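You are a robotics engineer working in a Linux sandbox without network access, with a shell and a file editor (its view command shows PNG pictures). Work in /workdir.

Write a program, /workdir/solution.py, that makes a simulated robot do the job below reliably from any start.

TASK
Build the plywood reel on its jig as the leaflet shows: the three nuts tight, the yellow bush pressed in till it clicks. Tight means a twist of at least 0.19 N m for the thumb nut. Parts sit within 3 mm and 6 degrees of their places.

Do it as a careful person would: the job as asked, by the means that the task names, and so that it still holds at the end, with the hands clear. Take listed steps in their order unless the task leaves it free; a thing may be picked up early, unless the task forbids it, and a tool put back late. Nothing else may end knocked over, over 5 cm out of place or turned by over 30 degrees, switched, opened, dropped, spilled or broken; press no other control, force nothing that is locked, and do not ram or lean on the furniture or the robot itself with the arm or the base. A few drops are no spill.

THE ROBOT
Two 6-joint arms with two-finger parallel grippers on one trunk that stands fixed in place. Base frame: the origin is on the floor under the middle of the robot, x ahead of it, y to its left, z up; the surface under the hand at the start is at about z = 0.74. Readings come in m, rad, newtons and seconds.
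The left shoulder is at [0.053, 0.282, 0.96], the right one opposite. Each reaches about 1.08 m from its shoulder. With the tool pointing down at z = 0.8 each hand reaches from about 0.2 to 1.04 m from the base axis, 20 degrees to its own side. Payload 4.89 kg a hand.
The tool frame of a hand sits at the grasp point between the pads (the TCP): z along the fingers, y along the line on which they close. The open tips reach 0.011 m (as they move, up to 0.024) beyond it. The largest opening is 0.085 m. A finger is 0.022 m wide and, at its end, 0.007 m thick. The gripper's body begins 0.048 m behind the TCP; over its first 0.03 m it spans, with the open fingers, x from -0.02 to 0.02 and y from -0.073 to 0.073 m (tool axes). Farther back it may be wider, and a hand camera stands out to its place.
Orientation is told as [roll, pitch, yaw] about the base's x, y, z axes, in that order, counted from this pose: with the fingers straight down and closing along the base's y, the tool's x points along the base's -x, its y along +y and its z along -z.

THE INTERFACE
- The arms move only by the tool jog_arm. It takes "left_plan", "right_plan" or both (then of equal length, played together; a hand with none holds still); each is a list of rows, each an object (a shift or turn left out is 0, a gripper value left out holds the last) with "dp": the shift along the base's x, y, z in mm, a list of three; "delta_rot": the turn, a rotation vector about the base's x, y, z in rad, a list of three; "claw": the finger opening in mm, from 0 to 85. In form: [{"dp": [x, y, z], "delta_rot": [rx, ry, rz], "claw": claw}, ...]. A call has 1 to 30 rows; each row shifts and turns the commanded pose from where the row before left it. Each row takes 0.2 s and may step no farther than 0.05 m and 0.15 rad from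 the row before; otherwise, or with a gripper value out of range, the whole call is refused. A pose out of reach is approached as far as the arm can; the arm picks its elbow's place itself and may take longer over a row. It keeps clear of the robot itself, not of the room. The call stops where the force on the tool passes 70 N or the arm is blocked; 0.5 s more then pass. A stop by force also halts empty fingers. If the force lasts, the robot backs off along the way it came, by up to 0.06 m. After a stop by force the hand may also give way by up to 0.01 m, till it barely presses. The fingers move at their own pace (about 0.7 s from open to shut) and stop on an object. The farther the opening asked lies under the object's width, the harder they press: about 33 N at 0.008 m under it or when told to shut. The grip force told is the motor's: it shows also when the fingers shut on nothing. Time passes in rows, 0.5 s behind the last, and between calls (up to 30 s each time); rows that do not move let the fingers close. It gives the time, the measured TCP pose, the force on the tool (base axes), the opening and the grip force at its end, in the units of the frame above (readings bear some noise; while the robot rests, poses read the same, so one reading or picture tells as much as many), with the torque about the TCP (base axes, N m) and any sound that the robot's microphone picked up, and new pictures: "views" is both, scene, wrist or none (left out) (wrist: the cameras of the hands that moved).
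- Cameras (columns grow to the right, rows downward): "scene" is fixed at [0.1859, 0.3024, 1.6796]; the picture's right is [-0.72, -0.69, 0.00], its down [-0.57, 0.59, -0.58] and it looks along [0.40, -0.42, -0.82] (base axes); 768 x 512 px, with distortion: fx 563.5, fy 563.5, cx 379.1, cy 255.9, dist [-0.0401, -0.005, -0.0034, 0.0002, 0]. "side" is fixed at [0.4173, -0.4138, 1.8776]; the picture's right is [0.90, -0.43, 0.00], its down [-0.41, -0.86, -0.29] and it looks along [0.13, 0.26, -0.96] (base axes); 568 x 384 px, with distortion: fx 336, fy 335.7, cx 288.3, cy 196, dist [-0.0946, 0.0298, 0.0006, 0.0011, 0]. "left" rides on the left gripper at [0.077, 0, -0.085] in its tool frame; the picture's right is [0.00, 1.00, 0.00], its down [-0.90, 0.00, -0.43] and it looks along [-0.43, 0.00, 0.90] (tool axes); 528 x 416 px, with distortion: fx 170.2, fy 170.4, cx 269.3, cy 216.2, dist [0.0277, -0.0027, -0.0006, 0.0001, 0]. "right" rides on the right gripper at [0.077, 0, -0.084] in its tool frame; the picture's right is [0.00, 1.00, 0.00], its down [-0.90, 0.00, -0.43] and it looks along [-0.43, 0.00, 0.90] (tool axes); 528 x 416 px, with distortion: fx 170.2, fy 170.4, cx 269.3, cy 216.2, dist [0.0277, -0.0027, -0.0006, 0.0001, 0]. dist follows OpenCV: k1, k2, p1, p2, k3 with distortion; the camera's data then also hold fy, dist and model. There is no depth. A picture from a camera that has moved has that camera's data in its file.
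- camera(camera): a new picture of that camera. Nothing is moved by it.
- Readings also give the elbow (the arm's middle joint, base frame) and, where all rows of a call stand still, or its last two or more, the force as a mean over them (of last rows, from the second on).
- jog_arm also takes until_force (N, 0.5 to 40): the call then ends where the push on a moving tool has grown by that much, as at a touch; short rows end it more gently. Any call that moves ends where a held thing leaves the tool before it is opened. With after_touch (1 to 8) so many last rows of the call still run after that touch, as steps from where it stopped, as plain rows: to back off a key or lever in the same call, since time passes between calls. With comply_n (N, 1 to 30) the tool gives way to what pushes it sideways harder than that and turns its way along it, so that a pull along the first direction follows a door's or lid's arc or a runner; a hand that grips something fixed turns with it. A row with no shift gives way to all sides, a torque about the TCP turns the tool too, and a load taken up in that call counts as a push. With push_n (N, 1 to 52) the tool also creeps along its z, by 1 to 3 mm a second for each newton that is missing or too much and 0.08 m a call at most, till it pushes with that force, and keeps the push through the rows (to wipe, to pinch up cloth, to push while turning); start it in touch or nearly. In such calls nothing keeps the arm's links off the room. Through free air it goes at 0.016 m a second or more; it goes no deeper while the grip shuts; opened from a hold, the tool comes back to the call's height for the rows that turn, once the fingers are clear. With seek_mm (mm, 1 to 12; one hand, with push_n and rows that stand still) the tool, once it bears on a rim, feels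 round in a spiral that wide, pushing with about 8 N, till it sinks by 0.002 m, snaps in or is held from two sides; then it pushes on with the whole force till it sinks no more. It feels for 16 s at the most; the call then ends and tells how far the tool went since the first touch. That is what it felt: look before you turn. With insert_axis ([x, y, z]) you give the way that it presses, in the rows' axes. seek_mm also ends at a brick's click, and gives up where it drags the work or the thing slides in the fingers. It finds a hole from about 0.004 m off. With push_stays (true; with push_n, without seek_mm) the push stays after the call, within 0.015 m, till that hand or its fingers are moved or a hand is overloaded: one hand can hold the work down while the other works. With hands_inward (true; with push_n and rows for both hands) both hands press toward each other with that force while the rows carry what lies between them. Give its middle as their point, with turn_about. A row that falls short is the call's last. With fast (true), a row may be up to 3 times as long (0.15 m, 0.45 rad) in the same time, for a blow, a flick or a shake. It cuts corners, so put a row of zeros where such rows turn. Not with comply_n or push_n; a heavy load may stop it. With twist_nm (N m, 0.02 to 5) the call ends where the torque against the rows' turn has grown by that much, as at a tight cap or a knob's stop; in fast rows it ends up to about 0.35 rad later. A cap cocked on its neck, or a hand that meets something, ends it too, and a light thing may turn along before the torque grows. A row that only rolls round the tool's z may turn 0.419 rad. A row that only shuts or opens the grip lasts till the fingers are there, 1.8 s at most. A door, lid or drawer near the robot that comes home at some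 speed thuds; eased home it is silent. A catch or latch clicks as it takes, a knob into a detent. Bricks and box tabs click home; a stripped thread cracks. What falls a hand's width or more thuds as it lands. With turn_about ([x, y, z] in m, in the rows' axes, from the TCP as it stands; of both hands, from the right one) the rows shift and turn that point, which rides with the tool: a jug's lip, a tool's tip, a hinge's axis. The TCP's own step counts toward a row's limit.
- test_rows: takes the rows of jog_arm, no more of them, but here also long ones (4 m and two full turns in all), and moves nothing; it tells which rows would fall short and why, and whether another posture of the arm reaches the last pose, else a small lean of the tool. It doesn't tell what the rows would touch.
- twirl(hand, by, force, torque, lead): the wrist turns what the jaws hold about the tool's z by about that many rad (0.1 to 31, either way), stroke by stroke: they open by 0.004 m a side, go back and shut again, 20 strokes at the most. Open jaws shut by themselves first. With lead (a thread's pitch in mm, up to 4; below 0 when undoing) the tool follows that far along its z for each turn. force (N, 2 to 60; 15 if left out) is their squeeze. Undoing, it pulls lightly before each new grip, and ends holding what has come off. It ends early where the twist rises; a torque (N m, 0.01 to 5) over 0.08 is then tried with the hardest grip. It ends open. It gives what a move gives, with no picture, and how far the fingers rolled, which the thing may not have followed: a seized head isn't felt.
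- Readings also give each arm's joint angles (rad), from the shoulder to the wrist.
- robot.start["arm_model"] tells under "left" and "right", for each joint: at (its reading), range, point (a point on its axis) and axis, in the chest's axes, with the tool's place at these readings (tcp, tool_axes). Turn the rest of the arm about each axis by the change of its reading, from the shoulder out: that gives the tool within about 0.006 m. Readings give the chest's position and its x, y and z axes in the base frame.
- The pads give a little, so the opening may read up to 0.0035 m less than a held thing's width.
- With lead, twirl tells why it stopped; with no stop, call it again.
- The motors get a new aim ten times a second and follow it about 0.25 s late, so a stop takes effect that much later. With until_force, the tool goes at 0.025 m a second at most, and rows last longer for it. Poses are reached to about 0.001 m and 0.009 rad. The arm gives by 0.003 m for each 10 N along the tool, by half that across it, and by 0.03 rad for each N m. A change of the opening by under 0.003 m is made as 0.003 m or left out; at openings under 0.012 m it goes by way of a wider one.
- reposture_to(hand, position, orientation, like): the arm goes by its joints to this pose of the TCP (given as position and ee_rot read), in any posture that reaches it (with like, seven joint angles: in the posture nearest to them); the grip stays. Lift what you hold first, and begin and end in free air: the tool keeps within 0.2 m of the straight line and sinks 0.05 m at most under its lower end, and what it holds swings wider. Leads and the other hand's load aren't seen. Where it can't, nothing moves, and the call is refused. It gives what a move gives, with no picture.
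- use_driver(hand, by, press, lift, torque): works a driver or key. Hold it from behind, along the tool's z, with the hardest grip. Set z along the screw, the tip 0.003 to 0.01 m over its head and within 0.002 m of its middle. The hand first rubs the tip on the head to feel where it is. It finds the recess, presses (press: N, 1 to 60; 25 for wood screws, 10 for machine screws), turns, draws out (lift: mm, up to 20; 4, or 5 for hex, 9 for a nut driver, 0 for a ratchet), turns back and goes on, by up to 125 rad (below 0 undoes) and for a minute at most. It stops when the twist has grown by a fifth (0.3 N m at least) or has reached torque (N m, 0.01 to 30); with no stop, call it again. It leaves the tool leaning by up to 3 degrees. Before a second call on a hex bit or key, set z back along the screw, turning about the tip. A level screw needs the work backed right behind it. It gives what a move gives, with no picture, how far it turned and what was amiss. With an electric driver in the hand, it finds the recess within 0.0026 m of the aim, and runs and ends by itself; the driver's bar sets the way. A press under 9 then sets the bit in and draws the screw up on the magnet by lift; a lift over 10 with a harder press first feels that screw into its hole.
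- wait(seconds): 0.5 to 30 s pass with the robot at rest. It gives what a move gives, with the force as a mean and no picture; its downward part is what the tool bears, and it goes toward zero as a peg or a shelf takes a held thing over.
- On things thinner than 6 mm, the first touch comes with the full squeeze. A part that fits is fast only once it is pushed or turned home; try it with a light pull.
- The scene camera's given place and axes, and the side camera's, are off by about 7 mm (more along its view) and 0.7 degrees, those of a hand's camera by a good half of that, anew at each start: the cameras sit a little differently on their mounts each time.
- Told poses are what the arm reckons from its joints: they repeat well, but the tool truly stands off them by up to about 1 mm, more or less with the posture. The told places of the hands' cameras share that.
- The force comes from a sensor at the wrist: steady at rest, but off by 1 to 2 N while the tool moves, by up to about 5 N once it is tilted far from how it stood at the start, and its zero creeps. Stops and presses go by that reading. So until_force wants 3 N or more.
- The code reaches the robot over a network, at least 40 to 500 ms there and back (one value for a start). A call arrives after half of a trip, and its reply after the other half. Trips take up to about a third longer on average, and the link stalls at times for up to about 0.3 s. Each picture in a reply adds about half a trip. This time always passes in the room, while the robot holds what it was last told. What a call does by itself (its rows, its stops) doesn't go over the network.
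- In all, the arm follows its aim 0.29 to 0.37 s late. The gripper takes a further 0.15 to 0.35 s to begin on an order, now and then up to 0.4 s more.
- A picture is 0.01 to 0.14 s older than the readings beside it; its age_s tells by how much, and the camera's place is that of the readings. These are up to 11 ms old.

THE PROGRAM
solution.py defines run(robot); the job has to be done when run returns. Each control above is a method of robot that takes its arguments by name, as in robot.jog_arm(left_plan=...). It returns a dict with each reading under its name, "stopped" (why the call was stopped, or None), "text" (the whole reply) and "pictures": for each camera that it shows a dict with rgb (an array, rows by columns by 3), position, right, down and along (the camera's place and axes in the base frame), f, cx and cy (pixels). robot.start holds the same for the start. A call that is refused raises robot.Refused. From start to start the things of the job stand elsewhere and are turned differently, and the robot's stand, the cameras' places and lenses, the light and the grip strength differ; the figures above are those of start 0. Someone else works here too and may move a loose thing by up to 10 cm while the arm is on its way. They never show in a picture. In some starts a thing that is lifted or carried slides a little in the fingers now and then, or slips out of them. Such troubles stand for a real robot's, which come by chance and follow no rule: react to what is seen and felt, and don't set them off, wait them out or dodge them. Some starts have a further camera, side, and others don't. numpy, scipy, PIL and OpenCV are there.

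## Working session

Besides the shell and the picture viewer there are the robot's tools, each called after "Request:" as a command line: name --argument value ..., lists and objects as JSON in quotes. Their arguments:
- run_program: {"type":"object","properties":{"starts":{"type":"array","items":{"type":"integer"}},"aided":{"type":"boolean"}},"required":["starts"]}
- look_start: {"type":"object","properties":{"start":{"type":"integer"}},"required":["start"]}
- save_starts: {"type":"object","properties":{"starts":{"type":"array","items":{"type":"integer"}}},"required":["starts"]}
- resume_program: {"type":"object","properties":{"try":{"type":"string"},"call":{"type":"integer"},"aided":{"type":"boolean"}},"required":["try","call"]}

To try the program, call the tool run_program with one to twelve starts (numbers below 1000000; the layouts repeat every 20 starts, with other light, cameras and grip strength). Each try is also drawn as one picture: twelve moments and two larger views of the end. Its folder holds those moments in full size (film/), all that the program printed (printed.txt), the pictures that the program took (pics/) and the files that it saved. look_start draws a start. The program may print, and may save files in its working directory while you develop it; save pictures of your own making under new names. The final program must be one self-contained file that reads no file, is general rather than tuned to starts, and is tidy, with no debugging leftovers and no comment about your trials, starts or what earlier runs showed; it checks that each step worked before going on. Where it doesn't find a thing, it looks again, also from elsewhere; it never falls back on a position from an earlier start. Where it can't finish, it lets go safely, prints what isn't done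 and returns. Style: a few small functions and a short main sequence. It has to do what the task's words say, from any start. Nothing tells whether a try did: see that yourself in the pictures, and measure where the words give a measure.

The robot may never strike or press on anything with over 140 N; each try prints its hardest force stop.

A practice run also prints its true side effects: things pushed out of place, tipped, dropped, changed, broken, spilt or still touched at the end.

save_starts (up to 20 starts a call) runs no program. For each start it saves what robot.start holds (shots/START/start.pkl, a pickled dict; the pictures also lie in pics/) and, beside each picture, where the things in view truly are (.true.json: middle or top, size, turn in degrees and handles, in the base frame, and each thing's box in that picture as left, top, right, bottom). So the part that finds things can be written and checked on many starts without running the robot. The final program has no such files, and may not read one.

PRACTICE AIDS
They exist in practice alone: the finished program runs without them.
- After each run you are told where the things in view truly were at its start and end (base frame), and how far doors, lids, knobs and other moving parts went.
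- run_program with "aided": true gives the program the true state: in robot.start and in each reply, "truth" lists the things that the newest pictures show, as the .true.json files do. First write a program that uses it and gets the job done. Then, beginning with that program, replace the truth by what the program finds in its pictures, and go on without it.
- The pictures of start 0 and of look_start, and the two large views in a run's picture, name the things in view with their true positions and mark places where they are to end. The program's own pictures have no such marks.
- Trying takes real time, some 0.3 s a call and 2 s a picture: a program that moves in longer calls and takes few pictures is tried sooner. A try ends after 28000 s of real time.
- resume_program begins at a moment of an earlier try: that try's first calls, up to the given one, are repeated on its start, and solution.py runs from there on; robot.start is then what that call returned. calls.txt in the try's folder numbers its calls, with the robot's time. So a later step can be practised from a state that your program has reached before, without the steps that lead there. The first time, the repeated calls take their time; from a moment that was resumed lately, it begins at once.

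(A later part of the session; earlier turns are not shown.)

```bash
cd /workdir; cat src/a_geometry.py src/b_vision.py
```

```text
"""Builds the plywood reel on its jig: tube, six staves, upper flange, three nuts, bush.

Parts are found with the hand cameras by fitting their edges. Poses are 4 x 4 matrices in
the base frame, in metres; the sizes of parts and gripper are written in millimetres.
"""
from collections import Counter, namedtuple
from contextlib import suppress
from copy import copy
from functools import cache, partial

import cv2
import numpy as np
from scipy.spatial import KDTree
from scipy.spatial.transform import Rotation

MM = 0.001
DEG = np.pi / 180
TABLE = 0.74
UP = np.array([0.0, 0.0, 1.0])
RANDOM = np.random.default_rng(0)
inv, norm = np.linalg.inv, np.linalg.norm


# ---------------------------------------------------------------- poses and shapes

def frame(position=(0, 0, 0), turn=(0, 0, 0)):
    pose = np.eye(4)
    pose[:3, :3] = Rotation.from_rotvec(turn).as_matrix()
    pose[:3, 3] = position
    return pose


def spin(angle):
    return frame(turn=(0, 0, angle))


def apply(pose, points):
    return np.asarray(points) @ pose[:3, :3].T + pose[:3, 3]


def rotvec(pose):
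    return Rotation.from_matrix(pose[:3, :3]).as_rotvec()


def polar(radius, angle, z=0.0):
    return np.stack(np.broadcast_arrays(radius * np.cos(angle), radius * np.sin(angle), z), -1)


def spread(low, high, step, least=1):
    """The middles of equal pieces of a span."""
    count = max(least, round((high - low) / step))
    return low + (np.arange(count) + 0.5) * (high - low) / count


def grid(*axes):
    return np.stack(np.meshgrid(*axes, indexing="ij"), -1).reshape(-1, len(axes))


def block(low, high, step=5 * MM):
    return grid(*[np.linspace(a, b, int(np.ceil((b - a) / step)) + 1) for a, b in zip(low, high)])


Ring = namedtuple("Ring", "inner outer foot top half", defaults=[np.pi])


def outline(ring, z, face):
    """Edge samples round one flat face of a ring: point, that face's normal, the wall's normal."""
    for radius, side in (ring.inner, -1), (ring.outer, 1):
        if radius:
            angle = spread(-ring.half, ring.half, np.sqrt(0.5 / radius), 12)
            yield polar(radius * MM, angle, z * MM), face * UP, polar(side, angle)
    for side in (-1, 1) if ring.half < np.pi else ():
        radii = spread(ring.inner + 1, ring.outer - 1, 2) * MM
        yield polar(radii, side * ring.half, z * MM), face * UP, polar(1, side * (ring.half + np.pi / 2))


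def uprights(ring):
    """Edge samples along a ring's walls: its corners, and facets that show as its silhouette."""
    z = spread(ring.foot + 1, ring.top - 1, np.sqrt(ring.top - ring.foot) / 2) * MM
    for angle in spread(-ring.half, ring.half, 10 * DEG):
        yield polar(ring.outer * MM, angle, z), polar(1, angle - 5 * DEG), polar(1, angle + 5 * DEG)
    for side in (-1, 1) if ring.half < np.pi else ():
        for radius, wall in (ring.inner, -1), (ring.outer, 1):
            angle = side * ring.half
            yield polar(radius * MM, angle, z), polar(wall, angle), polar(1, angle + side * np.pi / 2)


class Shape:
    """A solid made of rings about its z axis, with cuts (pose, ring) let into its top face."""

    def __init__(self, name, colour, rings, cuts=(), symmetry=0.0):
        self.name, self.colour, self.rings, self.symmetry = name, colour, rings, symmetry
        edges = [edge for ring in rings for edge in
                 (*outline(ring, ring.top, 1), *outline(ring, ring.foot, -1), *uprights(ring))]
        solid = sum(len(edge[0]) for edge in edges)
        edges += [(apply(pose, point), face, -wall @ pose[:3, :3].T)
                  for pose, ring in cuts for point, face, wall in outline(ring, ring.top, 1)]
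        point, face, wall = edges = np.hstack([np.broadcast_arrays(*edge) for edge in edges])
        covered = self.contains(point + 0.5 * MM * (face - wall)) & (face[:, 2] != 0)
        hollow = (np.arange(len(point)) >= solid) | ((point * wall).sum(1) < 0) & (rings[0].half == np.pi)
        (self.point, self.face, self.wall), self.hollow = edges[:, ~covered], hollow[~covered]
        self.smooth = (self.face * self.wall).sum(1) > 0.9
        self.along = np.cross(self.face, self.wall)
        self.along /= norm(self.along, axis=1, keepdims=True)
        self.cloud = np.vstack([
            polar(radius * MM, np.linspace(-ring.half, ring.half, int(radius * ring.half / 2) + 2), z * MM)
            for ring in rings
            for radius in np.linspace(ring.inner, ring.outer, int((ring.outer - ring.inner) / 5) + 2)
            for z in np.linspace(ring.foot, ring.top, int((ring.top - ring.foot) / 7) + 2)])
        self.box = np.array([self.cloud.min(0), self.cloud.max(0)])
        self.middle = self.box.mean(0)
        self.height = self.box[1, 2]
        self.widest = max(rings, key=lambda ring: ring.outer)
        self.flip = frame((0, 0, (self.widest.foot + self.widest.top) * MM), (np.pi, 0, 0))
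        self.reversible = len(rings) == 1

    def righted(self, pose):
        """The same pose, with the upper end counted as the top if both ends are alike."""
        return pose @ self.flip if self.reversible and pose[2, 2] < 0 else pose

    def contains(self, points):
        x, y, z = np.moveaxis(points / MM, -1, 0)
        radius, angle = np.hypot(x, y), abs(np.arctan2(y, x))
        return np.any([(ring.inner < radius) & (radius < ring.outer) & (angle <= ring.half)
                       & (ring.foot < z) & (z < ring.top) for ring in self.rings], 0)

    def visible(self, eye):
        """Which edge samples show from an eye in the shape's frame, and which of their two faces do."""
        ray = eye - self.point
        ray /= norm(ray, axis=1, keepdims=True)
        face, wall = (self.face * ray).sum(1) > 0, (self.wall * ray).sum(1) > 0
        shown = np.flatnonzero(np.where(self.smooth, face != wall, face | wall))
        steps = np.geomspace(1, 90, 14)[:, None, None] * MM
        start = self.point[shown] + 0.3 * MM * (self.face[shown] + self.wall[shown])
        hidden = self.contains(start + steps * ray[shown]).any(0)
        shown = shown[~hidden & (face[shown] | ~self.hollow[shown])]
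        return shown, face[shown], wall[shown]


def holes(radius, first, size, z):
    return [(frame(polar(radius * MM, (first + k * 120) * DEG)), Ring(0, size, 0, z)) for k in range(3)]


STUD_CIRCLE = 56
POCKETS = [spin((30 + 60 * k) * DEG) for k in range(6)]
LOWER = Shape("lower flange", "wood", [Ring(16.3, 125, 0, 12)],
              [(pocket, Ring(64.5, 75.6, 0, 12, 28.5 * DEG)) for pocket in POCKETS] + holes(102, 60, 5.3, 12),
              120 * DEG)
UPPER = Shape("upper flange", "wood", [Ring(13.5, 125, 0, 18), Ring(13.5, 17.5, 18, 37.5)],
              holes(STUD_CIRCLE, 0, 3.6, 18) + holes(102, 60, 5.3, 18) + [(np.eye(4), Ring(0, 34.2, 0, 20))],
              120 * DEG)
STAVE = Shape("stave", "wood", [Ring(65, 74.8, 0, 99.8, 28.2 * DEG)], symmetry=360 * DEG)
TUBE = Shape("tube", "steel", [Ring(13.4, 16, 0, 99)])
NUT = Shape("nut", "brass", [Ring(3.3, 9.5, 0, 5), Ring(3.3, 12.2, 5, 21)])
BUSH = Shape("bush", "yellow", [Ring(10.2, 13.0, 0, 14), Ring(10.2, 17.8, 14, 25)])


def fingertip(opening):
    """How far the fingers reach beyond the TCP, in mm."""
    return np.sqrt(57.15 ** 2 - (opening / 2 - 5.3) ** 2) - 33.15


@cache
def gripper(opening):
    """Boxes (low corner, high corner) in the tool frame: fingers, body, plug, wrist, and last the camera."""
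    gap, tip = opening / 2, fingertip(opening)
    finger = [((-11, gap, tip - 19), (11, gap + 7.5, tip)),
              ((-11, gap, tip - 37), (11, gap + 11, tip - 19)),
              ((-14, gap + 2, tip - 45), (14, gap + 20, tip - 35)),
              ((-14, gap + 10, -52), (14, gap + 31, tip - 44)),
              ((-20, gap / 2 + 5, -52), (20, gap + 13, tip - 40)),
              ((-20, 7, -95), (20, 63 + opening / 8.5, -50))]
    boxes = finger + [((a, -e, c), (d, -b, f)) for (a, b, c), (d, e, f) in finger]
    boxes += [((-27, -42, -110), (20, 42, -58)), ((-59, -17, -127), (-18, 17, -81)), ((-39, -39, -170), (39, 39, -94)),
              ((-55, -55, -300), (55, 55, -170)), ((30, -22, -130), (102, 22, -75))]
    return np.array(boxes) * MM


# ---------------------------------------------------------------- pictures

def ramp(value, low, high):
    return np.clip((value - low) / (high - low), 0, 1)


def blur(image, width):
    return cv2.GaussianBlur(image.astype(np.float32), (0, 0), width)


def likeness(rgb, colour):
    """How much each pixel looks like a material, from 0 to 1."""
    red, green, blue = np.moveaxis(np.log(blur(rgb, 0.7) + 8), -1, 0)
    warm, yellow = red - green, (red + green) / 2 - blue
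    light = red - np.median(red[warm <= max(-0.25, warm.min())])
    if colour == "wood":
        return ramp(warm, 0.0, 0.15) * ramp(yellow, 0.25, 0.4) * ramp(yellow, 1.1, 0.8) * ramp(light, -0.6, 1.3)
    if colour == "brass":
        return ramp(warm, -0.25, -0.05) * ramp(yellow, 0.45, 0.7) * ramp(warm - yellow / 2, 0.0, -0.12)
    if colour == "yellow":
        return ramp(warm, -0.15, 0.0) * ramp(yellow, 0.7, 1.1)
    if colour == "table":
        return ramp(warm, -0.12, -0.24)
    if colour == "paper":
        return ramp(warm, -0.14, -0.06) * ramp(yellow, 0.45, 0.25) * ramp(light, 0.5, 0.8)
    if colour == "dark":
        return ramp(abs(warm), 0.3, 0.15) * ramp(light, 0.6, 0.3)
    return ramp(light, -1.0, 0.8) * ramp(warm, 0.25, 0.1) * ramp(yellow, 0.6, 0.4) * 2


def sample(image, pixels, method=cv2.INTER_LINEAR):
    return cv2.remap(image, pixels.astype(np.float32), None, method, borderMode=cv2.BORDER_REPLICATE)


class View:
    """One picture of a hand camera, with the pose and opening of that hand."""

    def __init__(self, picture, told, hand):
        self.picture, self.told, self.hand, self.tool = picture, told, hand, hand.pose
        self.fingers = gripper(hand.opening)[:-2] + np.array([[-MM], [MM]])
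        light = blur((picture["rgb"] / 255) ** 2.2, 0.6)
        self.level = blur(light.mean(2), 1.5) + 0.02
        self.slope = [cv2.Scharr(light, -1, *order, scale=1 / 32) for order in ((1, 0), (0, 1))]
        self.depth = np.full(self.level.shape, 9, np.float32)  # how far each pixel sees

    @property
    def camera(self):
        return self.told @ self.hand.mount

    def project(self, points, nudge=np.eye(4)):
        x, y, depth = np.moveaxis(apply(inv(self.camera @ nudge), points), -1, 0)
        x, y = (np.clip(value / np.maximum(depth, 1e-6), -2.2, 2.2) for value in (x, y))
        k1, k2, p1, p2, k3 = self.picture["dist"]
        r2 = x * x + y * y
        gain = 1 + r2 * (k1 + r2 * (k2 + r2 * k3))
        u = x * gain + 2 * p1 * x * y + p2 * (r2 + 2 * x * x)
        v = y * gain + p1 * (r2 + 2 * y * y) + 2 * p2 * x * y
        return np.stack([u * self.picture["f"] + self.picture["cx"], v * self.picture["fy"] + self.picture["cy"]], -1)

    def cells(self, pixels):
        return tuple(np.clip(pixels[..., 1 - k] + 0.5, 0, self.level.shape[k] - 1).astype(int) for k in (0, 1))

    def screened(self, points):
        """The same view, knowing that these points hide what lies behind them."""
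        view, distance = copy(self), norm(points - self.camera[:3, 3], axis=1)
        for size, within in (5, 9), (9, 0.2), (13, 0.12):
            depth = np.full_like(self.depth, 9)
            np.minimum.at(depth, self.cells(self.project(points[distance < within])), distance[distance < within])
            view.depth = np.minimum(view.depth, cv2.erode(depth, np.ones((size, size))))
        return view

    def without(self, parts):
        """The same view, blind to the edges of these parts."""
        view = copy(self)
        view.depth = self.depth.copy()
        for part in parts:
            shown = part.shape.visible(apply(inv(part.pose), self.camera[:3, 3]))[0]
            ends = part.shape.point[shown, None] + part.shape.along[shown, None] * [[-3 * MM], [3 * MM]]
            cv2.polylines(view.depth, self.project(apply(part.pose, ends)).round().astype(np.int32), False, 0, 2)
        return view

    def sees(self, points):
        """Which points lie in the picture and not behind the gripper or the screen."""
        pixels = self.project(points)
        seen = ((pixels > 3) & (pixels < np.array(self.level.shape[::-1]) - 4)).all(-1)
        seen &= norm(points - self.camera[:3, 3], axis=-1) < self.depth[self.cells(pixels)] + 8 * MM
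        eye = apply(inv(self.tool), self.camera[:3, 3])
        ray = apply(inv(self.tool), points[seen]) - eye
        crossings = (self.fingers - eye)[:, :, None] / np.where(ray == 0, 1e-9, ray)
        enter, leave = crossings.min(1).max(-1), crossings.max(1).min(-1)
        seen[seen] = ~((enter < leave) & (enter < 1) & (leave > 0)).any(0)
        return seen

    def edges(self, shape, pose, reach):
        """Seeks each visible edge sample across its edge: (sample, normal, pixel found, shift, clarity)."""
        shown, face, wall = shape.visible(apply(inv(pose), self.camera[:3, 3]))
        points = apply(pose, shape.point[shown])
        keep = self.sees(points)
        shown, points, face, wall = shown[keep], points[keep], face[keep], wall[keep]
        if not len(shown):
            return shown, np.zeros((0, 2)), np.zeros((0, 2)), np.zeros(0), np.zeros(0)
        along, walls = (vectors[shown] @ pose[:3, :3].T for vectors in (shape.along, shape.wall))
        pixels = self.project(points)
        normal = (self.project(points + 0.1 * MM * along) - pixels) @ [[0, 1], [-1, 0]]
        normal /= norm(normal, axis=1, keepdims=True) + 1e-12
        # An end face that is turned up is redder than its wall and than a hole in it.
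        top = face & (shape.face[shown, 2] * pose[2, 2] > 0.8)
        lit = top & (wall | shape.hollow[shown])
        inward = np.sign(((self.project(points - 0.1 * MM * walls) - pixels) * normal).sum(1))
        shifts = np.arange(-reach - 0.5, reach + 0.6, 0.5)
        track = pixels[:, None] + shifts[:, None] * normal[:, None]
        slope = sum(sample(self.slope[k], track, cv2.INTER_CUBIC) * normal[:, k, None, None] for k in (0, 1))
        strength = np.where(lit[:, None], slope[..., 0] * inward[:, None], norm(slope, axis=2) / 1.3)
        before, here, after = strength[:, :-2], strength[:, 1:-1], strength[:, 2:]
        contrast = here / sample(self.level, track)[:, 1:-1] * ((here > before) & (here >= after))
        merit = np.sqrt(np.clip(contrast, 0, 0.6)) * np.exp(-0.5 * (shifts[1:-1] / reach) ** 2)
        best = np.arange(len(shown)), merit.argmax(1)
        bend = np.minimum(before[best] - 2 * here[best] + after[best], -1e-9)
        shift = shifts[1:-1][best[1]] + np.clip(0.25 * (before[best] - after[best]) / bend, -0.3, 0.3)
        clarity = ramp(contrast[best], 0.03, 0.12) * np.where(top, 1, 0.5)
        return shown, normal, pixels + shift[:, None] * normal, shift, clarity


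def support(shape, pose, views, within=1.0, doubt=5):
    """How well the pictures bear out the shape's edges at this pose, from 0 to 1; doubt asks for many of them."""
    found = total = 0
    for view in views:
        shown, _, _, shift, clarity = view.edges(shape, pose, within + 0.5)
        found += (clarity / (1 + (shift / within) ** 4)).sum()
        total += np.where(shape.face[shown, 2] * pose[2, 2] > 0.8, 1, 0.5).sum()
    return found / (total + doubt)


def refine(shape, pose, views, slack, axes=np.eye(4), reaches=(5, 3, 2, 1.5), hand=None):
    """Fits the pose to the edges. Slack: how far it may shift (mm) and turn (degrees) along the axes.

    With a hand given, the way that its camera sits on its mount is fitted too.
    """
    scale = np.multiply([*slack, 5, 5, 8, 0.6, 0.6, 0.6], ([MM] * 3 + [DEG] * 3) * 2)
    pivot = frame(apply(pose, shape.middle), rotvec(axes))
    local, mount = inv(pivot) @ pose, hand and hand.mount
    x = np.zeros(12 if hand else 6)

    def moved(x, first=0):
        return frame(*np.split(x[first:first + 6] * scale[first:first + 6], 2))

    def misses(x):
        nudge = inv(hand.mount) @ mount @ moved(x, 6) if hand else np.eye(4)
        return np.concatenate([
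            ((view.project(apply(pivot @ moved(x) @ local, shape.point[shown]), nudge) - found) * normal).sum(1)
            for view, (shown, normal, found, _, _) in zip(views, seen)])

    for reach in reaches:
        seen = [view.edges(shape, pivot @ moved(x) @ local, reach) for view in views]
        clarity = np.concatenate([edges[4] for edges in seen])
        miss = misses(x)
        slopes = np.column_stack([(misses(x + 0.01 * unit) - miss) / 0.01 for unit in np.eye(len(x))])
        step = np.zeros(len(x))
        for width in np.geomspace(reach, reach / 5, 6):
            weighted = slopes.T * clarity / (1 + ((miss + slopes @ step) / width) ** 2) / (reach / 2) ** 2
            step = -np.linalg.solve(weighted @ slopes + np.eye(len(x)), weighted @ miss + x)
        x += step
        if hand:
            hand.mount = mount @ moved(x, 6)
    return pivot @ moved(x) @ local


def best_turn(flange, pose, views):
    """Turns a flange about its axis till its holes match."""
    return max((pose @ spin(angle * DEG) for angle in range(-60, 60)), key=lambda pose: support(flange, pose, views))


def settle(shape, pose, views, tilt):
    """Fits a rough pose."""
    if shape is UPPER:
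        pose = best_turn(shape, refine(shape, pose, views, (5, 5, 5, tilt, tilt, 1)), views[:3])
    return refine(shape, pose, views, (4, 4, min(4, 2 * tilt), tilt, tilt, 6), reaches=(3, 2, 1.5))


def nearest(views, point, count=3):
    return sorted(views, key=lambda view: norm(view.camera[:3, 3] - point) - view.sees(point[None])[0])[:count]


STEP = 3 * MM
ROWS, COLUMNS = np.arange(0.28, 1.16, STEP), np.arange(-0.85, 0.8, STEP)


def chart(views, colour, z):
    """A map of a material at one height: the mean over the pictures, the steepest counting most."""
    points = grid(ROWS, COLUMNS, [z]).reshape(len(ROWS), len(COLUMNS), 3).astype(np.float32)
    total = count = 0
    for view in views:
        ray = view.camera[:3, 3] - points
        weight = view.sees(points) * (ray[..., 2] / norm(ray, axis=-1)) ** 6
        total += weight * sample(likeness(view.picture["rgb"], colour), view.project(points))
        count += weight
    return (total / (count + 0.005)).astype(np.float32)


def stamp_of(shape, rest):
    """The shape seen from above, 1 mm a pixel, as weights: plus inside it and minus around it."""
    cloud = apply(rest, shape.cloud)
    half = int(norm(cloud[:, :2], axis=1).max() / MM) + 8
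    span = np.arange(-half, half + 1) * MM
    points = grid(span, span, spread(cloud[:, 2].min(), cloud[:, 2].max(), 3 * MM))
    inside = shape.contains(apply(inv(rest), points)).reshape(len(span), len(span), -1).any(2).astype(np.float32)
    around = cv2.dilate(inside, cv2.getStructuringElement(cv2.MORPH_ELLIPSE, (13, 13))) - inside
    return inside / inside.sum() - around / around.sum()


def peaks(image, stamp, yaws, allowed, count):
    """Where a stamp matches a chart best: a list of (score, shift and turn on the table)."""
    half = len(stamp) // 2
    span = np.arange(-(half // 3), half // 3 + 1) * STEP / MM
    points = grid(span, span, [0]).reshape(len(span), len(span), 3)
    soft = blur(stamp, 1.2) * (STEP / MM) ** 2
    scores = np.array([cv2.filter2D(image, -1, sample(soft, apply(spin(-yaw), points)[..., 1::-1] + half))
                       for yaw in yaws])
    best = scores.max(0) * allowed
    rows, columns = np.nonzero((best == cv2.dilate(best, np.ones((5, 5)))) & (best > 0.08))
    order = np.argsort(-best[rows, columns])[:count]
    return [(best[i, j], frame((ROWS[i], COLUMNS[j], 0), (0, 0, yaws[scores[:, i, j].argmax()])))
            for i, j in zip(rows[order], columns[order])]


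def resting(shape, tip=0.0):
    """The shape on the table, its middle over the origin, tipped about the y axis."""
    pose = frame(turn=(0, tip, 0)) @ frame(-shape.middle)
    return frame((0, 0, TABLE - apply(pose, shape.cloud)[:, 2].min())) @ pose


def standing(shape, views, ground, count):
    """Likely poses of a shape that stands upright on the table, each with its score."""
    rest = resting(shape)
    yaws = np.arange(-180, 180, 8) * DEG if shape is STAVE else [0.0]
    image = chart(views, shape.colour, TABLE + shape.widest.top * MM)
    return [(score, place @ rest) for score, place in peaks(image, stamp_of(shape, rest), yaws, ground, count)]


def on_chart(points):
    cells = np.round((points[:, :2] - [ROWS[0], COLUMNS[0]]) / STEP).astype(int)
    return tuple(cells.clip(0, [len(ROWS) - 1, len(COLUMNS) - 1]).T)


# ---------------------------------------------------------------- fallen parts

class Clues:
    """What one view says for an edge of a thing of some colour, at any place and in any direction."""

    def __init__(self, view, colour):
        self.view, self.eye, self.depth = view, view.camera[:3, 3], view.depth.copy()
        self.depth[[0, -1]] = self.depth[:, [0, -1]] = 0
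        for box in view.fingers:
            corners = view.project(apply(view.tool, grid(*box.T)))
            cv2.fillConvexPoly(self.depth, cv2.convexHull(corners.round().astype(np.int32)), 0)
        mirror = colour == "steel"
        self.tint = cv2.dilate(ramp(likeness(view.picture["rgb"], colour) + mirror, 0.05, 0.3), np.ones((5, 5)))
        strength = np.array([norm(view.slope[0] * np.cos(way) + view.slope[1] * np.sin(way), axis=2)
                             for way in np.arange(6) * 30 * DEG])
        self.edges = ramp(strength / view.level, 0.04, 0.2) * ramp(strength / (strength.max(0) + 1e-6), 0.8, 0.95)
        self.soften(1.5)

    def soften(self, width):
        plain = 0.15 * (1 - blur(self.tint, width)) + 0.03
        self.maps = np.array([(blur(edges, width) - blur(edges, 3 * width)) * (1 + width / 1.5) - plain
                              for edges in self.edges * self.tint])

    def at(self, points, along=None):
        pixels, distance = self.view.project(points), norm(points - self.eye, axis=-1)
        cells = self.view.cells(pixels)
        if along is None:
            value = self.maps.max(0)[cells]
        else:
            du, dv = np.moveaxis(self.view.project(points + MM * along) - pixels, -1, 0)
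            value = self.maps[(np.round(np.arctan2(du, -dv) / (30 * DEG)).astype(int) % 6, *cells)]
        return value * (distance < self.depth[cells]) * 0.3 / distance


def leading(merit, count):
    return np.argsort(-merit)[:count]


def guesses(shape, clues, spots, count):
    """Turns and middles that each lay some edge of the shape along an edge seen at one of the spots."""
    spots = spots[leading(sum(clue.at(spots) for clue in clues), 3000)]
    ways = Rotation.random(40, random_state=RANDOM)
    merit = sum(clue.at(np.repeat(spots[:, None], len(ways), 1), ways.apply(UP)) for clue in clues)
    chosen = RANDOM.choice(leading(merit.max(1), 600), count)
    edge = RANDOM.choice(np.flatnonzero(~shape.smooth | (RANDOM.random(len(shape.smooth)) < 0.15)), count)
    wall, along = shape.wall[edge], shape.along[edge] * RANDOM.choice([-1, 1], (count, 1))
    rolls = Rotation.from_rotvec(RANDOM.uniform(-np.pi, np.pi, (count, 1)) * UP)
    turns = (ways[merit.argmax(1)[chosen]] * rolls).as_matrix() @ np.stack([wall, np.cross(along, wall), along], 1)
    return turns, spots[chosen] + np.einsum("nij,nj->ni", turns, shape.middle - shape.point[edge])


def merit_of(shape, edges, clues, turns, middles):
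    """How much the clues speak for the shape at each of many poses."""
    point, face, wall, along = (vectors[edges] @ turns.transpose(0, 2, 1) for vectors in
                                (shape.point - shape.middle, shape.face, shape.wall, shape.along))
    point += middles[:, None]
    merit = -3 * np.maximum((TABLE - point[..., 2].min(1)) / (5 * MM) - 1, 0)
    for clue in clues:
        ray = clue.eye - point
        a, b = ((normal * ray).sum(-1) / norm(ray, axis=-1) for normal in (face, wall))
        shown = np.where(shape.smooth[edges], abs(a + b) < 0.5, (a > 0) | (b > 0) & ~shape.hollow[edges])
        merit += (shown * clue.at(point, along)).sum(1)
    return merit


def lying(shape, views, ground, place, within):
    """Likely poses of a shape that lies any way round a place: many guesses climb toward the clues."""
    clues = [Clues(view, shape.colour) for view in views]
    spots = place + RANDOM.normal(size=(1000000, 3)) * RANDOM.uniform(0.03, within, (1000000, 1))
    spots[:, 2] = TABLE + RANDOM.uniform(0.05, 0.4, len(spots)) ** 2
    turns, middles = guesses(shape, clues, spots[ground[on_chart(spots)] > 0], 16000)
    for width, rounds, keep, crowd in (3, 0, 1500, 1500), (3, 10, 500, 25), (2, 20, 160, 10), (1.2, 40, 6, 1):
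        for clue in clues:
            clue.soften(width)
        judge = partial(merit_of, shape, RANDOM.permutation(len(shape.point))[:int(160 / width) + 30], clues)
        merit = judge(turns, middles)
        for _ in range(rounds):
            shift, turn = RANDOM.normal(size=(2, len(merit), 3)) * RANDOM.uniform(0.3, 2.2, (len(merit), 1)) * width * MM
            turned = Rotation.from_rotvec(1.5 * turn / norm(shape.box[1] - shape.middle)).as_matrix() @ turns
            tried = judge(turned, middles + shift)
            up = tried > merit
            turns[up], middles[up], merit[up] = turned[up], (middles + shift)[up], tried[up]
        kept = [k for k in leading(merit, 1500)
                if ((norm(middles - middles[k], axis=1) < 0.015) & (merit > merit[k])).sum() < crowd][:keep]
        turns, middles = turns[kept], middles[kept]
    return [frame(middle, rotvec(turn)) @ frame(-shape.middle) for turn, middle in zip(turns, middles)]
```

```bash
cd /workdir; cat src/c_hand.py src/d_cell.py
```

```text
# ---------------------------------------------------------------- hands

class Retry(Exception):
    """Something is not as expected: look again, then go on. The part, if one is given, has to be found anew."""

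    def __init__(self, reason, part=None):
        super().__init__(reason)
        self.part = part


class GiveUp(Exception):
    """The job cannot be finished."""


DOWN = np.diag([-1.0, 1.0, -1.0, 1.0])


def tool_pose(position, yaw=0.0, lean=(0, 0, 0)):
    return frame(position, lean) @ spin(yaw) @ DOWN


def lean_and_yaw(pose):
    """Splits the turn of an upright frame into a lean (rotation vector) and a yaw."""
    axis = np.cross(UP, pose[:3, 2])
    lean = axis / (norm(axis) + 1e-12) * np.arctan2(norm(axis), pose[2, 2])
    return lean, rotvec(frame(turn=-lean) @ pose)[2]


def raised(pose, height):
    return frame((0, 0, height)) @ pose


def backed(tool, distance):
    return tool @ frame((0, 0, -distance))


def path(start, end, step=0.035):
    """Tool poses on the straight way from one to the other; the wrist never rolls past its back."""
    a, b = (np.hstack([pose[:3, 3], *lean_and_yaw(pose @ DOWN)]) for pose in (start, end))
    count = int(max(norm(b[:3] - a[:3]) / step, (norm(b[3:6] - a[3:6]) + abs(b[6] - a[6])) / 0.13)) + 1
    return [tool_pose(x[:3], x[6], x[3:6]) for x in np.linspace(a, b, count + 1)[1:]]


class Hand:
    def __init__(self, robot, side):
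        self.robot, self.side, self.sign = robot, side, 1 if side == "left" else -1
        self.shoulder = np.add(robot.start["chest position"], robot.start["arm_model"][side]["point"][0])
        self.home = tool_pose((0.42, 0.55 * self.sign, 1.06))
        self.mount = np.eye(4)  # how the camera sits off its told place
        self.jig = None  # the pose of the lower flange, as this arm reckons
        self.lenses = []  # the camera's told place in the tool frame, picture by picture
        self.part = self.grasp = None  # what it holds, and the tool's pose in that part's frame
        self.snags = []  # poses at which something went wrong
        self.sounds = ""
        self.read(robot.start)

    def read(self, reply):
        turn = Rotation.from_euler("xyz", reply[self.side + "_ee_rot"]).as_rotvec()
        self.pose = frame(reply[self.side + "_position"], turn) @ DOWN
        self.opening = reply[self.side + "_opening"] / MM
        self.force, self.squeeze = norm(reply[self.side + "_wrist_force"]), reply[self.side + "_finger_force"]
        self.reply = reply
        self.sounds += reply.get("heard") or ""
        if self.part:
            self.part.pose = self.pose @ inv(self.grasp)
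            if "left the tool" in (reply["stopped"] or "") or self.opening < 3:
                part, self.part = self.part, None
                raise Retry(f"the {part.shape.name} slipped out of the fingers", part)
        return reply["stopped"]

    def jog(self, rows, **options):
        return self.read(self.robot.jog_arm(**{self.side + "_plan": rows}, **options))

    def follow(self, poses, opening, touch):
        """Goes through the poses; tells why it was stopped, if it was."""
        rows = []
        for a, b in zip([self.pose, *poses], poses):
            shift, turn = b[:3, 3] - a[:3, 3], rotvec(b @ inv(a))
            count = int(max(norm(shift) / 0.048, norm(turn) / 0.145)) + 1
            rows += [{"dp": (shift / count / MM).tolist(), "delta_rot": (turn / count).tolist()}] * count
        if opening is not None:
            rows[0] = {**rows[0], "claw": float(opening)}
        for first in range(0, len(rows), 30):
            if stop := self.jog(rows[first:first + 30], **({"until_force": touch} if touch else {})):
                return stop
        return None

    def move(self, pose, opening=None, touch=None, step=0.035):
        """Goes straight to a pose. With touch (N) it stops at a contact and tells so; else a stop is a fault.

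        After a push the arm's aim lies off its pose, which a second go makes good.
        """
        for _ in range(2):
            poses = [self.in_reach(between) for between in path(self.pose, pose, step)]
            stop = self.follow(poses, opening, touch)
            if stop and not touch:
                raise Retry(f"the {self.side} arm was stopped")
            miss = inv(poses[-1]) @ self.pose
            if stop or norm(miss[:3, 3]) < 6 * MM and norm(rotvec(miss)) < 4 * DEG:
                return bool(stop)
            log("short", miss, self.force, [l for l in self.reply["text"].splitlines() if "reach" in l])  # dev
            if self.force > 12:
                break
        raise Retry(f"the {self.side} arm did not get where it was sent")

    def claw(self, opening):
        self.jog([{"claw": float(np.clip(opening, 0, 85))}, {}])

    def twirl(self):
        return self.read(self.robot.twirl(hand=self.side, by=31, force=25, torque=0.3, lead=1.0))

    def unwind(self):
        """Rolls the wrist back to the middle of its range."""
        self.jog([{"delta_rot": [0, 0, self.reply[self.side + "_joint angles"][6] / 24]}] * 24)

    def look(self):
        """Takes a picture. The camera's place is steadier than the readings, so the pose follows from it."""
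        self.jog([{}], views="wrist")
        picture = self.reply["pictures"][self.side]
        axes = np.column_stack([picture[name] for name in ("right", "down", "along")])
        told = frame(picture["position"], Rotation.from_matrix(axes).as_rotvec())
        self.lenses.append(inv(self.pose) @ told)
        lens = np.mean(self.lenses, 0)
        self.pose = told @ inv(frame(lens[:3, 3], rotvec(lens)))
        if self.part:
            self.part.pose = self.pose @ inv(self.grasp)
        return View(picture, told, self)

    def wrist(self, tool):
        """Points along the wrist's housing; None unless the arm gets there with its elbow bent and some roll to spare."""
        wrist = tool[:3, 3] - 0.242 * tool[:3, 2] - self.shoulder
        radius = max(np.hypot(*wrist[:2]), 0.14)
        azimuth = np.arctan2(wrist[1], wrist[0]) + self.sign * np.arcsin(0.134 / radius)
        across = polar(1, azimuth + np.pi / 2)
        link = np.cross(tool[:3, 2], across)
        if radius < 0.25 or norm(link) < 0.4:
            return None
        link /= norm(link)
        joint = wrist - 0.1 * link
        roll = np.arctan2(link @ -tool[:3, 1], link @ -tool[:3, 0])
        unwound = abs(roll - lean_and_yaw(tool @ DOWN)[1] + azimuth) < np.pi
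        if 0.24 < np.hypot(joint @ polar(1, azimuth), joint[2]) < 0.808 and abs(roll) < 2.7 and unwound:
            return self.shoulder + joint + np.outer((-0.01, 0.05, 0.11, 0.15), self.sign * across)
        return None

    def reaches(self, tool):
        return self.wrist(tool) is not None

    def in_reach(self, tool):
        """The pose itself, or else leant outward just so far that the arm gets there."""
        axis = np.cross(tool[:3, 3] - self.shoulder, UP)
        for angle in np.arange(0, 0.7, 0.02):
            leant = frame(tool[:3, 3], axis / norm(axis) * angle) @ frame(-tool[:3, 3]) @ tool
            if self.reaches(leant):
                return leant
        return tool


# ---------------------------------------------------------------- the bench

# Where the TCP grips an upright part, its width there, and how deep it goes into its seat (mm).
Handling = namedtuple("Handling", "point width depth")
HANDLING = {UPPER: Handling((0, 0, 45), 35, 36), STAVE: Handling((69.5, 0, 89), 11, 6),
            TUBE: Handling((0, 0, 88), 32, 5.5), BUSH: Handling((0, 0, 38.5), 35.5, 12),
            NUT: Handling((0, 0, 29), 24.5, 12)}

# A part's place in the lower flange's frame.
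Seat = namedtuple("Seat", "name shape place")
SEATS = [Seat("tube", TUBE, frame((0, 0, 6.5 * MM))),
         *[Seat(f"stave {n}", STAVE, raised(POCKETS[k], 6 * MM)) for n, k in enumerate((5, 4, 0, 3, 1, 2), 1)],
         Seat("upper flange", UPPER, frame((0, 0, 0.1))),
         *[Seat(f"nut {k + 1}", NUT, frame(polar(STUD_CIRCLE * MM, k * 120 * DEG, 124 * MM))) for k in range(3)],
         Seat("bush", BUSH, frame((0, 0, 125.5 * MM)))]


class Part:
    def __init__(self, shape, pose):
        self.shape, self.pose = shape, shape.righted(pose)
        self.seat = None
        self.rounds = 0  # how often it has been worked on in its seat

    @property
    def middle(self):
        return apply(self.pose, self.shape.middle)

    @property
    def cloud(self):
        return apply(self.pose, self.shape.cloud)

    def off(self, pose):
        return self.middle - apply(pose, self.shape.middle)

    def slack(self, shift, rise):
        """How far a fit may move it; a part that stands upright hardly tilts."""
        if self.pose[2, 2] < np.cos(2 * DEG):
            return shift, shift, rise, 1.5, 1.5, 2
        return shift, shift, rise, 0.3, 0.3, 0.7 * shift if self.shape.symmetry else 0.01


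def gap(boxes, pose, points):
    """How near the points come to boxes at a pose."""
    local = apply(inv(pose), points)
    for axis in 2, 1, 0:
        local = local[(local[:, axis] > boxes[..., axis].min() - 0.02) & (local[:, axis] < boxes[..., axis].max() + 0.02)]
    local = np.ascontiguousarray(local.T)
    return min(np.maximum(low[:, None] - local, local - high[:, None]).max(0).min(initial=0.02) for low, high in boxes)


def table_gap(boxes, pose):
    return pose[2, 3] + (pose[2, :3] * boxes).min(1).sum(1).min() - TABLE


def part_gap(shape, pose, points):
    local = apply(inv(pose), points)
    radial = np.hypot(local[:, 0], local[:, 1]) - shape.widest.outer * MM
    beside = np.maximum(np.maximum(shape.box[0] - local, local - shape.box[1]).max(1), radial).min(initial=1)
    return min(beside, table_gap(shape.box[None], pose))


def wrist_gap(hand, tool, points):
    joints = hand.wrist(tool) if hand.reaches(tool) else []
    return min((norm(points - joint, axis=1).min(initial=joint[2] - TABLE) for joint in joints), default=1) - 0.06


def near(points, place, radius):
    return points[norm(points[:, :2] - place[:2], axis=1) < radius]


class Cell:
    """The two hands and all that is known of the bench."""

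    def __init__(self, robot):
        self.hands = [Hand(robot, "left"), Hand(robot, "right")]
        self.parts = []
        self.jig = None  # the pose of the lower flange
        self.ground = None  # the chart's mask of the table top
        self.fixtures = np.zeros((0, 3))

    def obstacles(self, but=None):
        return np.vstack([self.fixtures] + [part.cloud for part in self.parts if part is not but])

    def heard(self, sound):
        return any(sound in hand.sounds for hand in self.hands)

    def part_in(self, seat):
        return next((part for part in self.parts if part.seat is seat), None)

    def free_spots(self, part):
        """Places on the table with room for a part, the nearest to the jig first."""
        free = cv2.erode(self.ground, np.ones((41, 41)))
        free[on_chart(self.obstacles(part))] = 0
        room = cv2.distanceTransform(free, cv2.DIST_L2, 3)[::15, ::15].ravel() * STEP
        spots = grid(ROWS[::15], COLUMNS[::15], [0])[room > (0.15 if part.shape is UPPER else 0.06)]
        return spots[leading(-norm(spots - self.jig[:3, 3], axis=1), 50)]

    def travel(self, hand, tool, opening=None):
        """Rises, crosses at a height that clears everything, and comes down to a pose."""
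        other = self.hands[hand is self.hands[0]]
        if tool is not hand.home and norm(other.pose[:3, 3] - other.home[:3, 3]) > 0.02:
            self.travel(other, other.home, 85)
        points = self.obstacles(hand.part)
        boxes = np.vstack([gripper(width) for width in np.linspace(hand.opening, opening or hand.opening, 4)])

        def clear(pose):
            around = near(points, pose[:3, 3], 0.4)
            gaps = [gap(boxes, pose, around), table_gap(boxes, pose), wrist_gap(hand, pose, around)]
            if hand.part:
                gaps += [part_gap(hand.part.shape, raised(pose @ inv(hand.grasp), -sag), around) for sag in (0, 0.02)]
            return min(gaps) > 10 * MM

        lowest = max(hand.pose[2, 3], tool[2, 3])
        for z in np.arange(lowest, max(lowest + 0.01, 1.13), 0.012):
            start, end = (raised(pose, z - pose[2, 3]) for pose in (hand.pose, tool))
            if all(clear(hand.in_reach(pose)) for pose in [start, *path(start, end, 0.02)]):
                break
        if z - hand.pose[2, 3] > 2 * MM:
            hand.move(start)
        hand.move(end, opening)
        if z - tool[2, 3] > 2 * MM:
            hand.move(tool, step=0.025)

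    def survey(self, shift=0.0):
        """Pictures of the whole table from above."""
        views = []
        for hand in self.hands:
            for x, y in (0.56, 0.44), (0.8, 0.44), (0.8, 0.24), (0.56, 0.24), (0.68, 0.05):
                self.travel(hand, tool_pose((x + shift, hand.sign * (y + shift), 1.05), 8 * shift), 85)
                views.append(hand.look())
        return views

    def circle(self, part):
        """Close pictures of a part, from all round."""
        hand = min(self.hands, key=lambda hand: norm(part.middle - hand.shoulder))
        place = np.clip(part.middle * [1, 1, 0], (0.48, -0.7, 0), (0.8, 0.7, 0))
        height = near(np.vstack([self.obstacles(), part.cloud]), place, 0.13)[:, 2].max(initial=0.89) + 0.06
        views = []
        for yaw in -2.2, -1.1, 0.0, 1.1, 2.2:
            self.travel(hand, tool_pose(place + polar(-0.06, yaw, height), yaw), 85)
            views.append(hand.look())
        return views

    def find_ground(self, views):
        """Marks the table top on the chart, without the leaflet's stand, which becomes an obstacle."""
        table = chart(views, "table", TABLE)
        contours = cv2.findContours((table > 0.5).astype(np.uint8), cv2.RETR_EXTERNAL, cv2.CHAIN_APPROX_SIMPLE)[0]
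        self.ground = np.zeros(table.shape, np.uint8)
        cv2.fillConvexPoly(self.ground, cv2.convexHull(max(contours, key=cv2.contourArea)), 1)
        edge = np.zeros((461, 461))
        edge[230:245, 20:441], edge[215:230, 20:441] = 1, -1
        contrast = chart(views, "paper", TABLE) - table
        for score, place in peaks(contrast, edge / edge.clip(0).sum(), np.arange(-30, 31) * DEG, self.ground, 1):
            log("leaflet", score, place)  # dev
            sheet = apply(frame(turn=(0, 25 * DEG, 0)), block((0, -0.22, 0), (0, 0.22, 0.3), 8 * MM))
            back = sheet * [-1, 1, 1] + [0.26, 0, 0]
            self.fixtures = apply(raised(place, TABLE), np.vstack([sheet, back]))
            corners = apply(place, [(0, -0.22, 0), (0, 0.22, 0), (0.6, 0.22, 0), (0.6, -0.22, 0)])
            cells = (corners[:, 1::-1] - [COLUMNS[0], ROWS[0]]) / STEP
            cv2.fillConvexPoly(self.ground, cells.round().astype(np.int32), 0)

    def find_jig(self, views):
        """The lower flange is the wooden disc that lies on a dark plate."""
        wood, dark = (chart(views, colour, TABLE + 0.02) for colour in ("wood", "dark"))
        radius = np.hypot(*np.mgrid[-150:151, -150:151])
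        disc, rim = radius < 123, (radius > 130) & (radius < 150)
        found = peaks(wood - dark, disc / disc.sum() - rim / rim.sum(), [0.0], 1, 1)
        log("jig", found)  # dev
        if found and found[0][0] > 0.6:
            self.jig = raised(found[0][1], TABLE + 10 * MM)

    def calibrate(self, hand, survey):
        """Fits the hand's camera, and the jig, to pictures of the lower flange from several sides."""
        views = nearest([view for view in survey if view.hand is hand], self.jig[:3, 3])
        for x, z, yaw, lean in (0, 0.25, 0, 0), (-0.05, 0.19, 0, -0.3), (0, 0.18, -1.9, 0), (0, 0.18, 1.9, 0):
            self.travel(hand, tool_pose(self.jig[:3, 3] + (x, 0, z), yaw, (0, lean, 0)), 85)
            views.append(hand.look())
        level = (10, 10, 0.01, 0.01, 0.01)
        pose = refine(LOWER, self.jig, views, (*level, 0.01), reaches=(12, 8, 5, 3, 2), hand=hand)
        pose = best_turn(LOWER, pose, views[-4:])
        self.jig = hand.jig = refine(LOWER, pose, views, (*level, 2), reaches=(2, 1.5, 1.5), hand=hand)
        log("calibrated", hand.side, hand.mount, self.jig, support(LOWER, self.jig, views))  # dev
        if support(LOWER, self.jig, views) < 0.6:
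            raise GiveUp("the lower flange is not clearly seen")
        return views[-4:-3]

    def add_fixtures(self):
        """Adds the jig and the rack that the staves stand in to the obstacles."""
        studs = [polar(STUD_CIRCLE * MM, k * 120 * DEG) + block((-2 * MM, -2 * MM, 0), (2 * MM, 2 * MM, 0.136))
                 for k in range(3)]
        jig = np.vstack([LOWER.cloud, block((-0.135, -0.14, 0), (0.135, 0.14, 0)), *studs])
        staves = [part for part in self.parts if part.shape is STAVE]
        rack = frame(np.mean([part.middle for part in staves], 0) * [1, 1, 0] + [0, 0, TABLE + 0.02],
                     (0, 0, np.median([lean_and_yaw(part.pose)[1] for part in staves])))
        self.fixtures = np.vstack([self.fixtures, apply(self.jig, jig),
                                   apply(rack, block((-0.093, -0.105, 0), (0.093, 0.105, 0)))])

    def missing(self, shape):
        return sum(seat.shape is shape for seat in SEATS) - sum(part.shape is shape for part in self.parts)

    def taken(self, shape, pose):
        """Whether known parts are where this one would be."""
        known = KDTree(np.vstack([apply(self.jig, LOWER.cloud)] + [part.cloud for part in self.parts]))
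        return np.mean(known.query(apply(pose, shape.cloud))[0] < 4.5 * MM) > 0.5

    def find_standing(self, shape, views):
        """Adds the missing parts of one kind that stand upright."""
        found = []
        for score, pose in standing(shape, views, self.ground, self.missing(shape) + 5):
            close = nearest(views, apply(pose, shape.middle))
            pose = settle(shape, pose, close, 0.3)
            found.append((support(shape, pose, close, 0.8), score, Part(shape, pose)))
        log("found", shape.name, [(round(a, 2), round(b, 2), c.middle) for a, b, c in found])  # dev
        for quality, score, part in sorted(found, key=lambda item: -item[0] - item[1]):
            on_jig = norm(part.middle - self.jig[:3, 3]) < 0.13
            if quality > 0.5 and self.missing(shape) and not on_jig and not self.taken(shape, part.pose):
                self.parts.append(part)

    def best_fit(self, shape, poses, views):
        """Fits rough poses, also shifted, turned over and shaken; gives the best, and how well it is borne out."""
        known, fits = self.obstacles(), []
        others = [frame((0, 0, z)) for z in (-0.012, 0.012)] if shape.reversible else [shape.flip]

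        def fit(start, close, bare):
            pose = settle(shape, settle(shape, start, close, 8), close, 8)
            both = [] if self.taken(shape, pose) else close + bare
            fits.append((support(shape, pose, both, doubt=len(shape.point) / 2), -len(fits), pose, close, bare))

        for pose in poses:
            bare = nearest(views, apply(pose, shape.middle), 6)
            close = [view.screened(known) for view in bare]
            for start in [pose] + [pose @ other for other in others]:
                fit(start, close, bare)
        for shake in RANDOM.normal(size=(16, 3)) * 3 * MM / norm(shape.box[1] - shape.middle):
            _, _, pose, close, bare = max(fits)
            fit(pose @ frame(shape.middle, shake) @ frame(-shape.middle), close, bare)
        merit, _, pose, close, bare = max(fits)
        log("best fit", shape.name, apply(pose, shape.middle), np.arccos(pose[2, 2]) / DEG, merit, support(shape, pose, close + bare))  # dev
        return Part(shape, pose), merit and support(shape, pose, close + bare)

    def seek(self, shape, views, place, within, hunches=()):
        """The likeliest pose of a part, however it lies round a place, and how well it is borne out."""
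        known = self.obstacles()
        bare = [view.without([Part(LOWER, self.jig), *self.parts]) for view in views]
        seen = [view.screened(known) for view in bare]
        hunches = hunches or [pose for _, pose in standing(shape, seen, self.ground, 3)]
        return self.best_fit(shape, lying(shape, seen, self.ground, place, within) + hunches, bare)

    def find_any_way(self, shape, views, place, least):
        """Seeks one part, and looks closely at the likeliest place. Tells whether it is found."""
        guess, _ = self.seek(shape, views, place, 0.3)
        views += self.circle(guess)
        part, quality = self.seek(shape, nearest(views, guess.middle, 9), guess.middle, 0.06, [guess.pose])
        if quality > least:
            part.seat = next((seat for seat in SEATS if self.sits(part, seat)), None)
            self.parts.append(part)
        return quality > least

    def still_there(self, part, views):
        if part.seat and part.shape.reversible and any(other.seat and other.shape is UPPER for other in self.parts):
            return True
        close = [view.screened(self.obstacles(part)) for view in nearest(views, part.middle, 5)]
        pose = refine(part.shape, part.pose, close, part.slack(2, 2), reaches=(2, 1.5))
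        log("still there", part.shape.name, part.middle, part.off(pose) / MM, support(part.shape, pose, close))  # dev
        return support(part.shape, pose, close) > 0.5 and norm(part.off(pose)) < 6 * MM

    def sits(self, part, seat):
        off = part.off(self.jig @ seat.place)
        return part.shape is seat.shape and norm(off[:2]) < 4 * MM and off[2] < 2.5 * MM and part.pose[2, 2] > 0.997

    def take_stock(self, place):
        """Sees which parts are where they were, and seeks the others, first round a place and again from elsewhere."""
        views = self.survey(RANDOM.uniform(-0.03, 0.03))
        self.parts = [part for part in self.parts if self.still_there(part, views)]
        for least, shift in (0.68, 0.05), (0.62, -0.05), (0.55, None):
            for shape in HANDLING:
                while self.missing(shape) and self.find_any_way(shape, views, place, least):
                    pass
            if shift is None or not any(map(self.missing, HANDLING)):
                return
            views += self.survey(shift)

    def set_up(self):
        for shift in 0.0, 0.05, -0.05:
            views = self.survey(shift)
            self.find_jig(views)
            if self.jig is not None:
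                break
        else:
            raise GiveUp("the jig is not found")
        self.find_ground(views)
        for hand in self.hands[::-1]:
            views += self.calibrate(hand, views)
        self.find_ground(views)
        for shift in 0.05, -0.05, None:
            for shape in filter(self.missing, HANDLING):
                self.find_standing(shape, views)
            if shift is None or not any(map(self.missing, HANDLING)):
                break
            views += self.survey(shift)
        if self.missing(STAVE) > 2:
            raise GiveUp("the staves are not found")
        self.add_fixtures()
```

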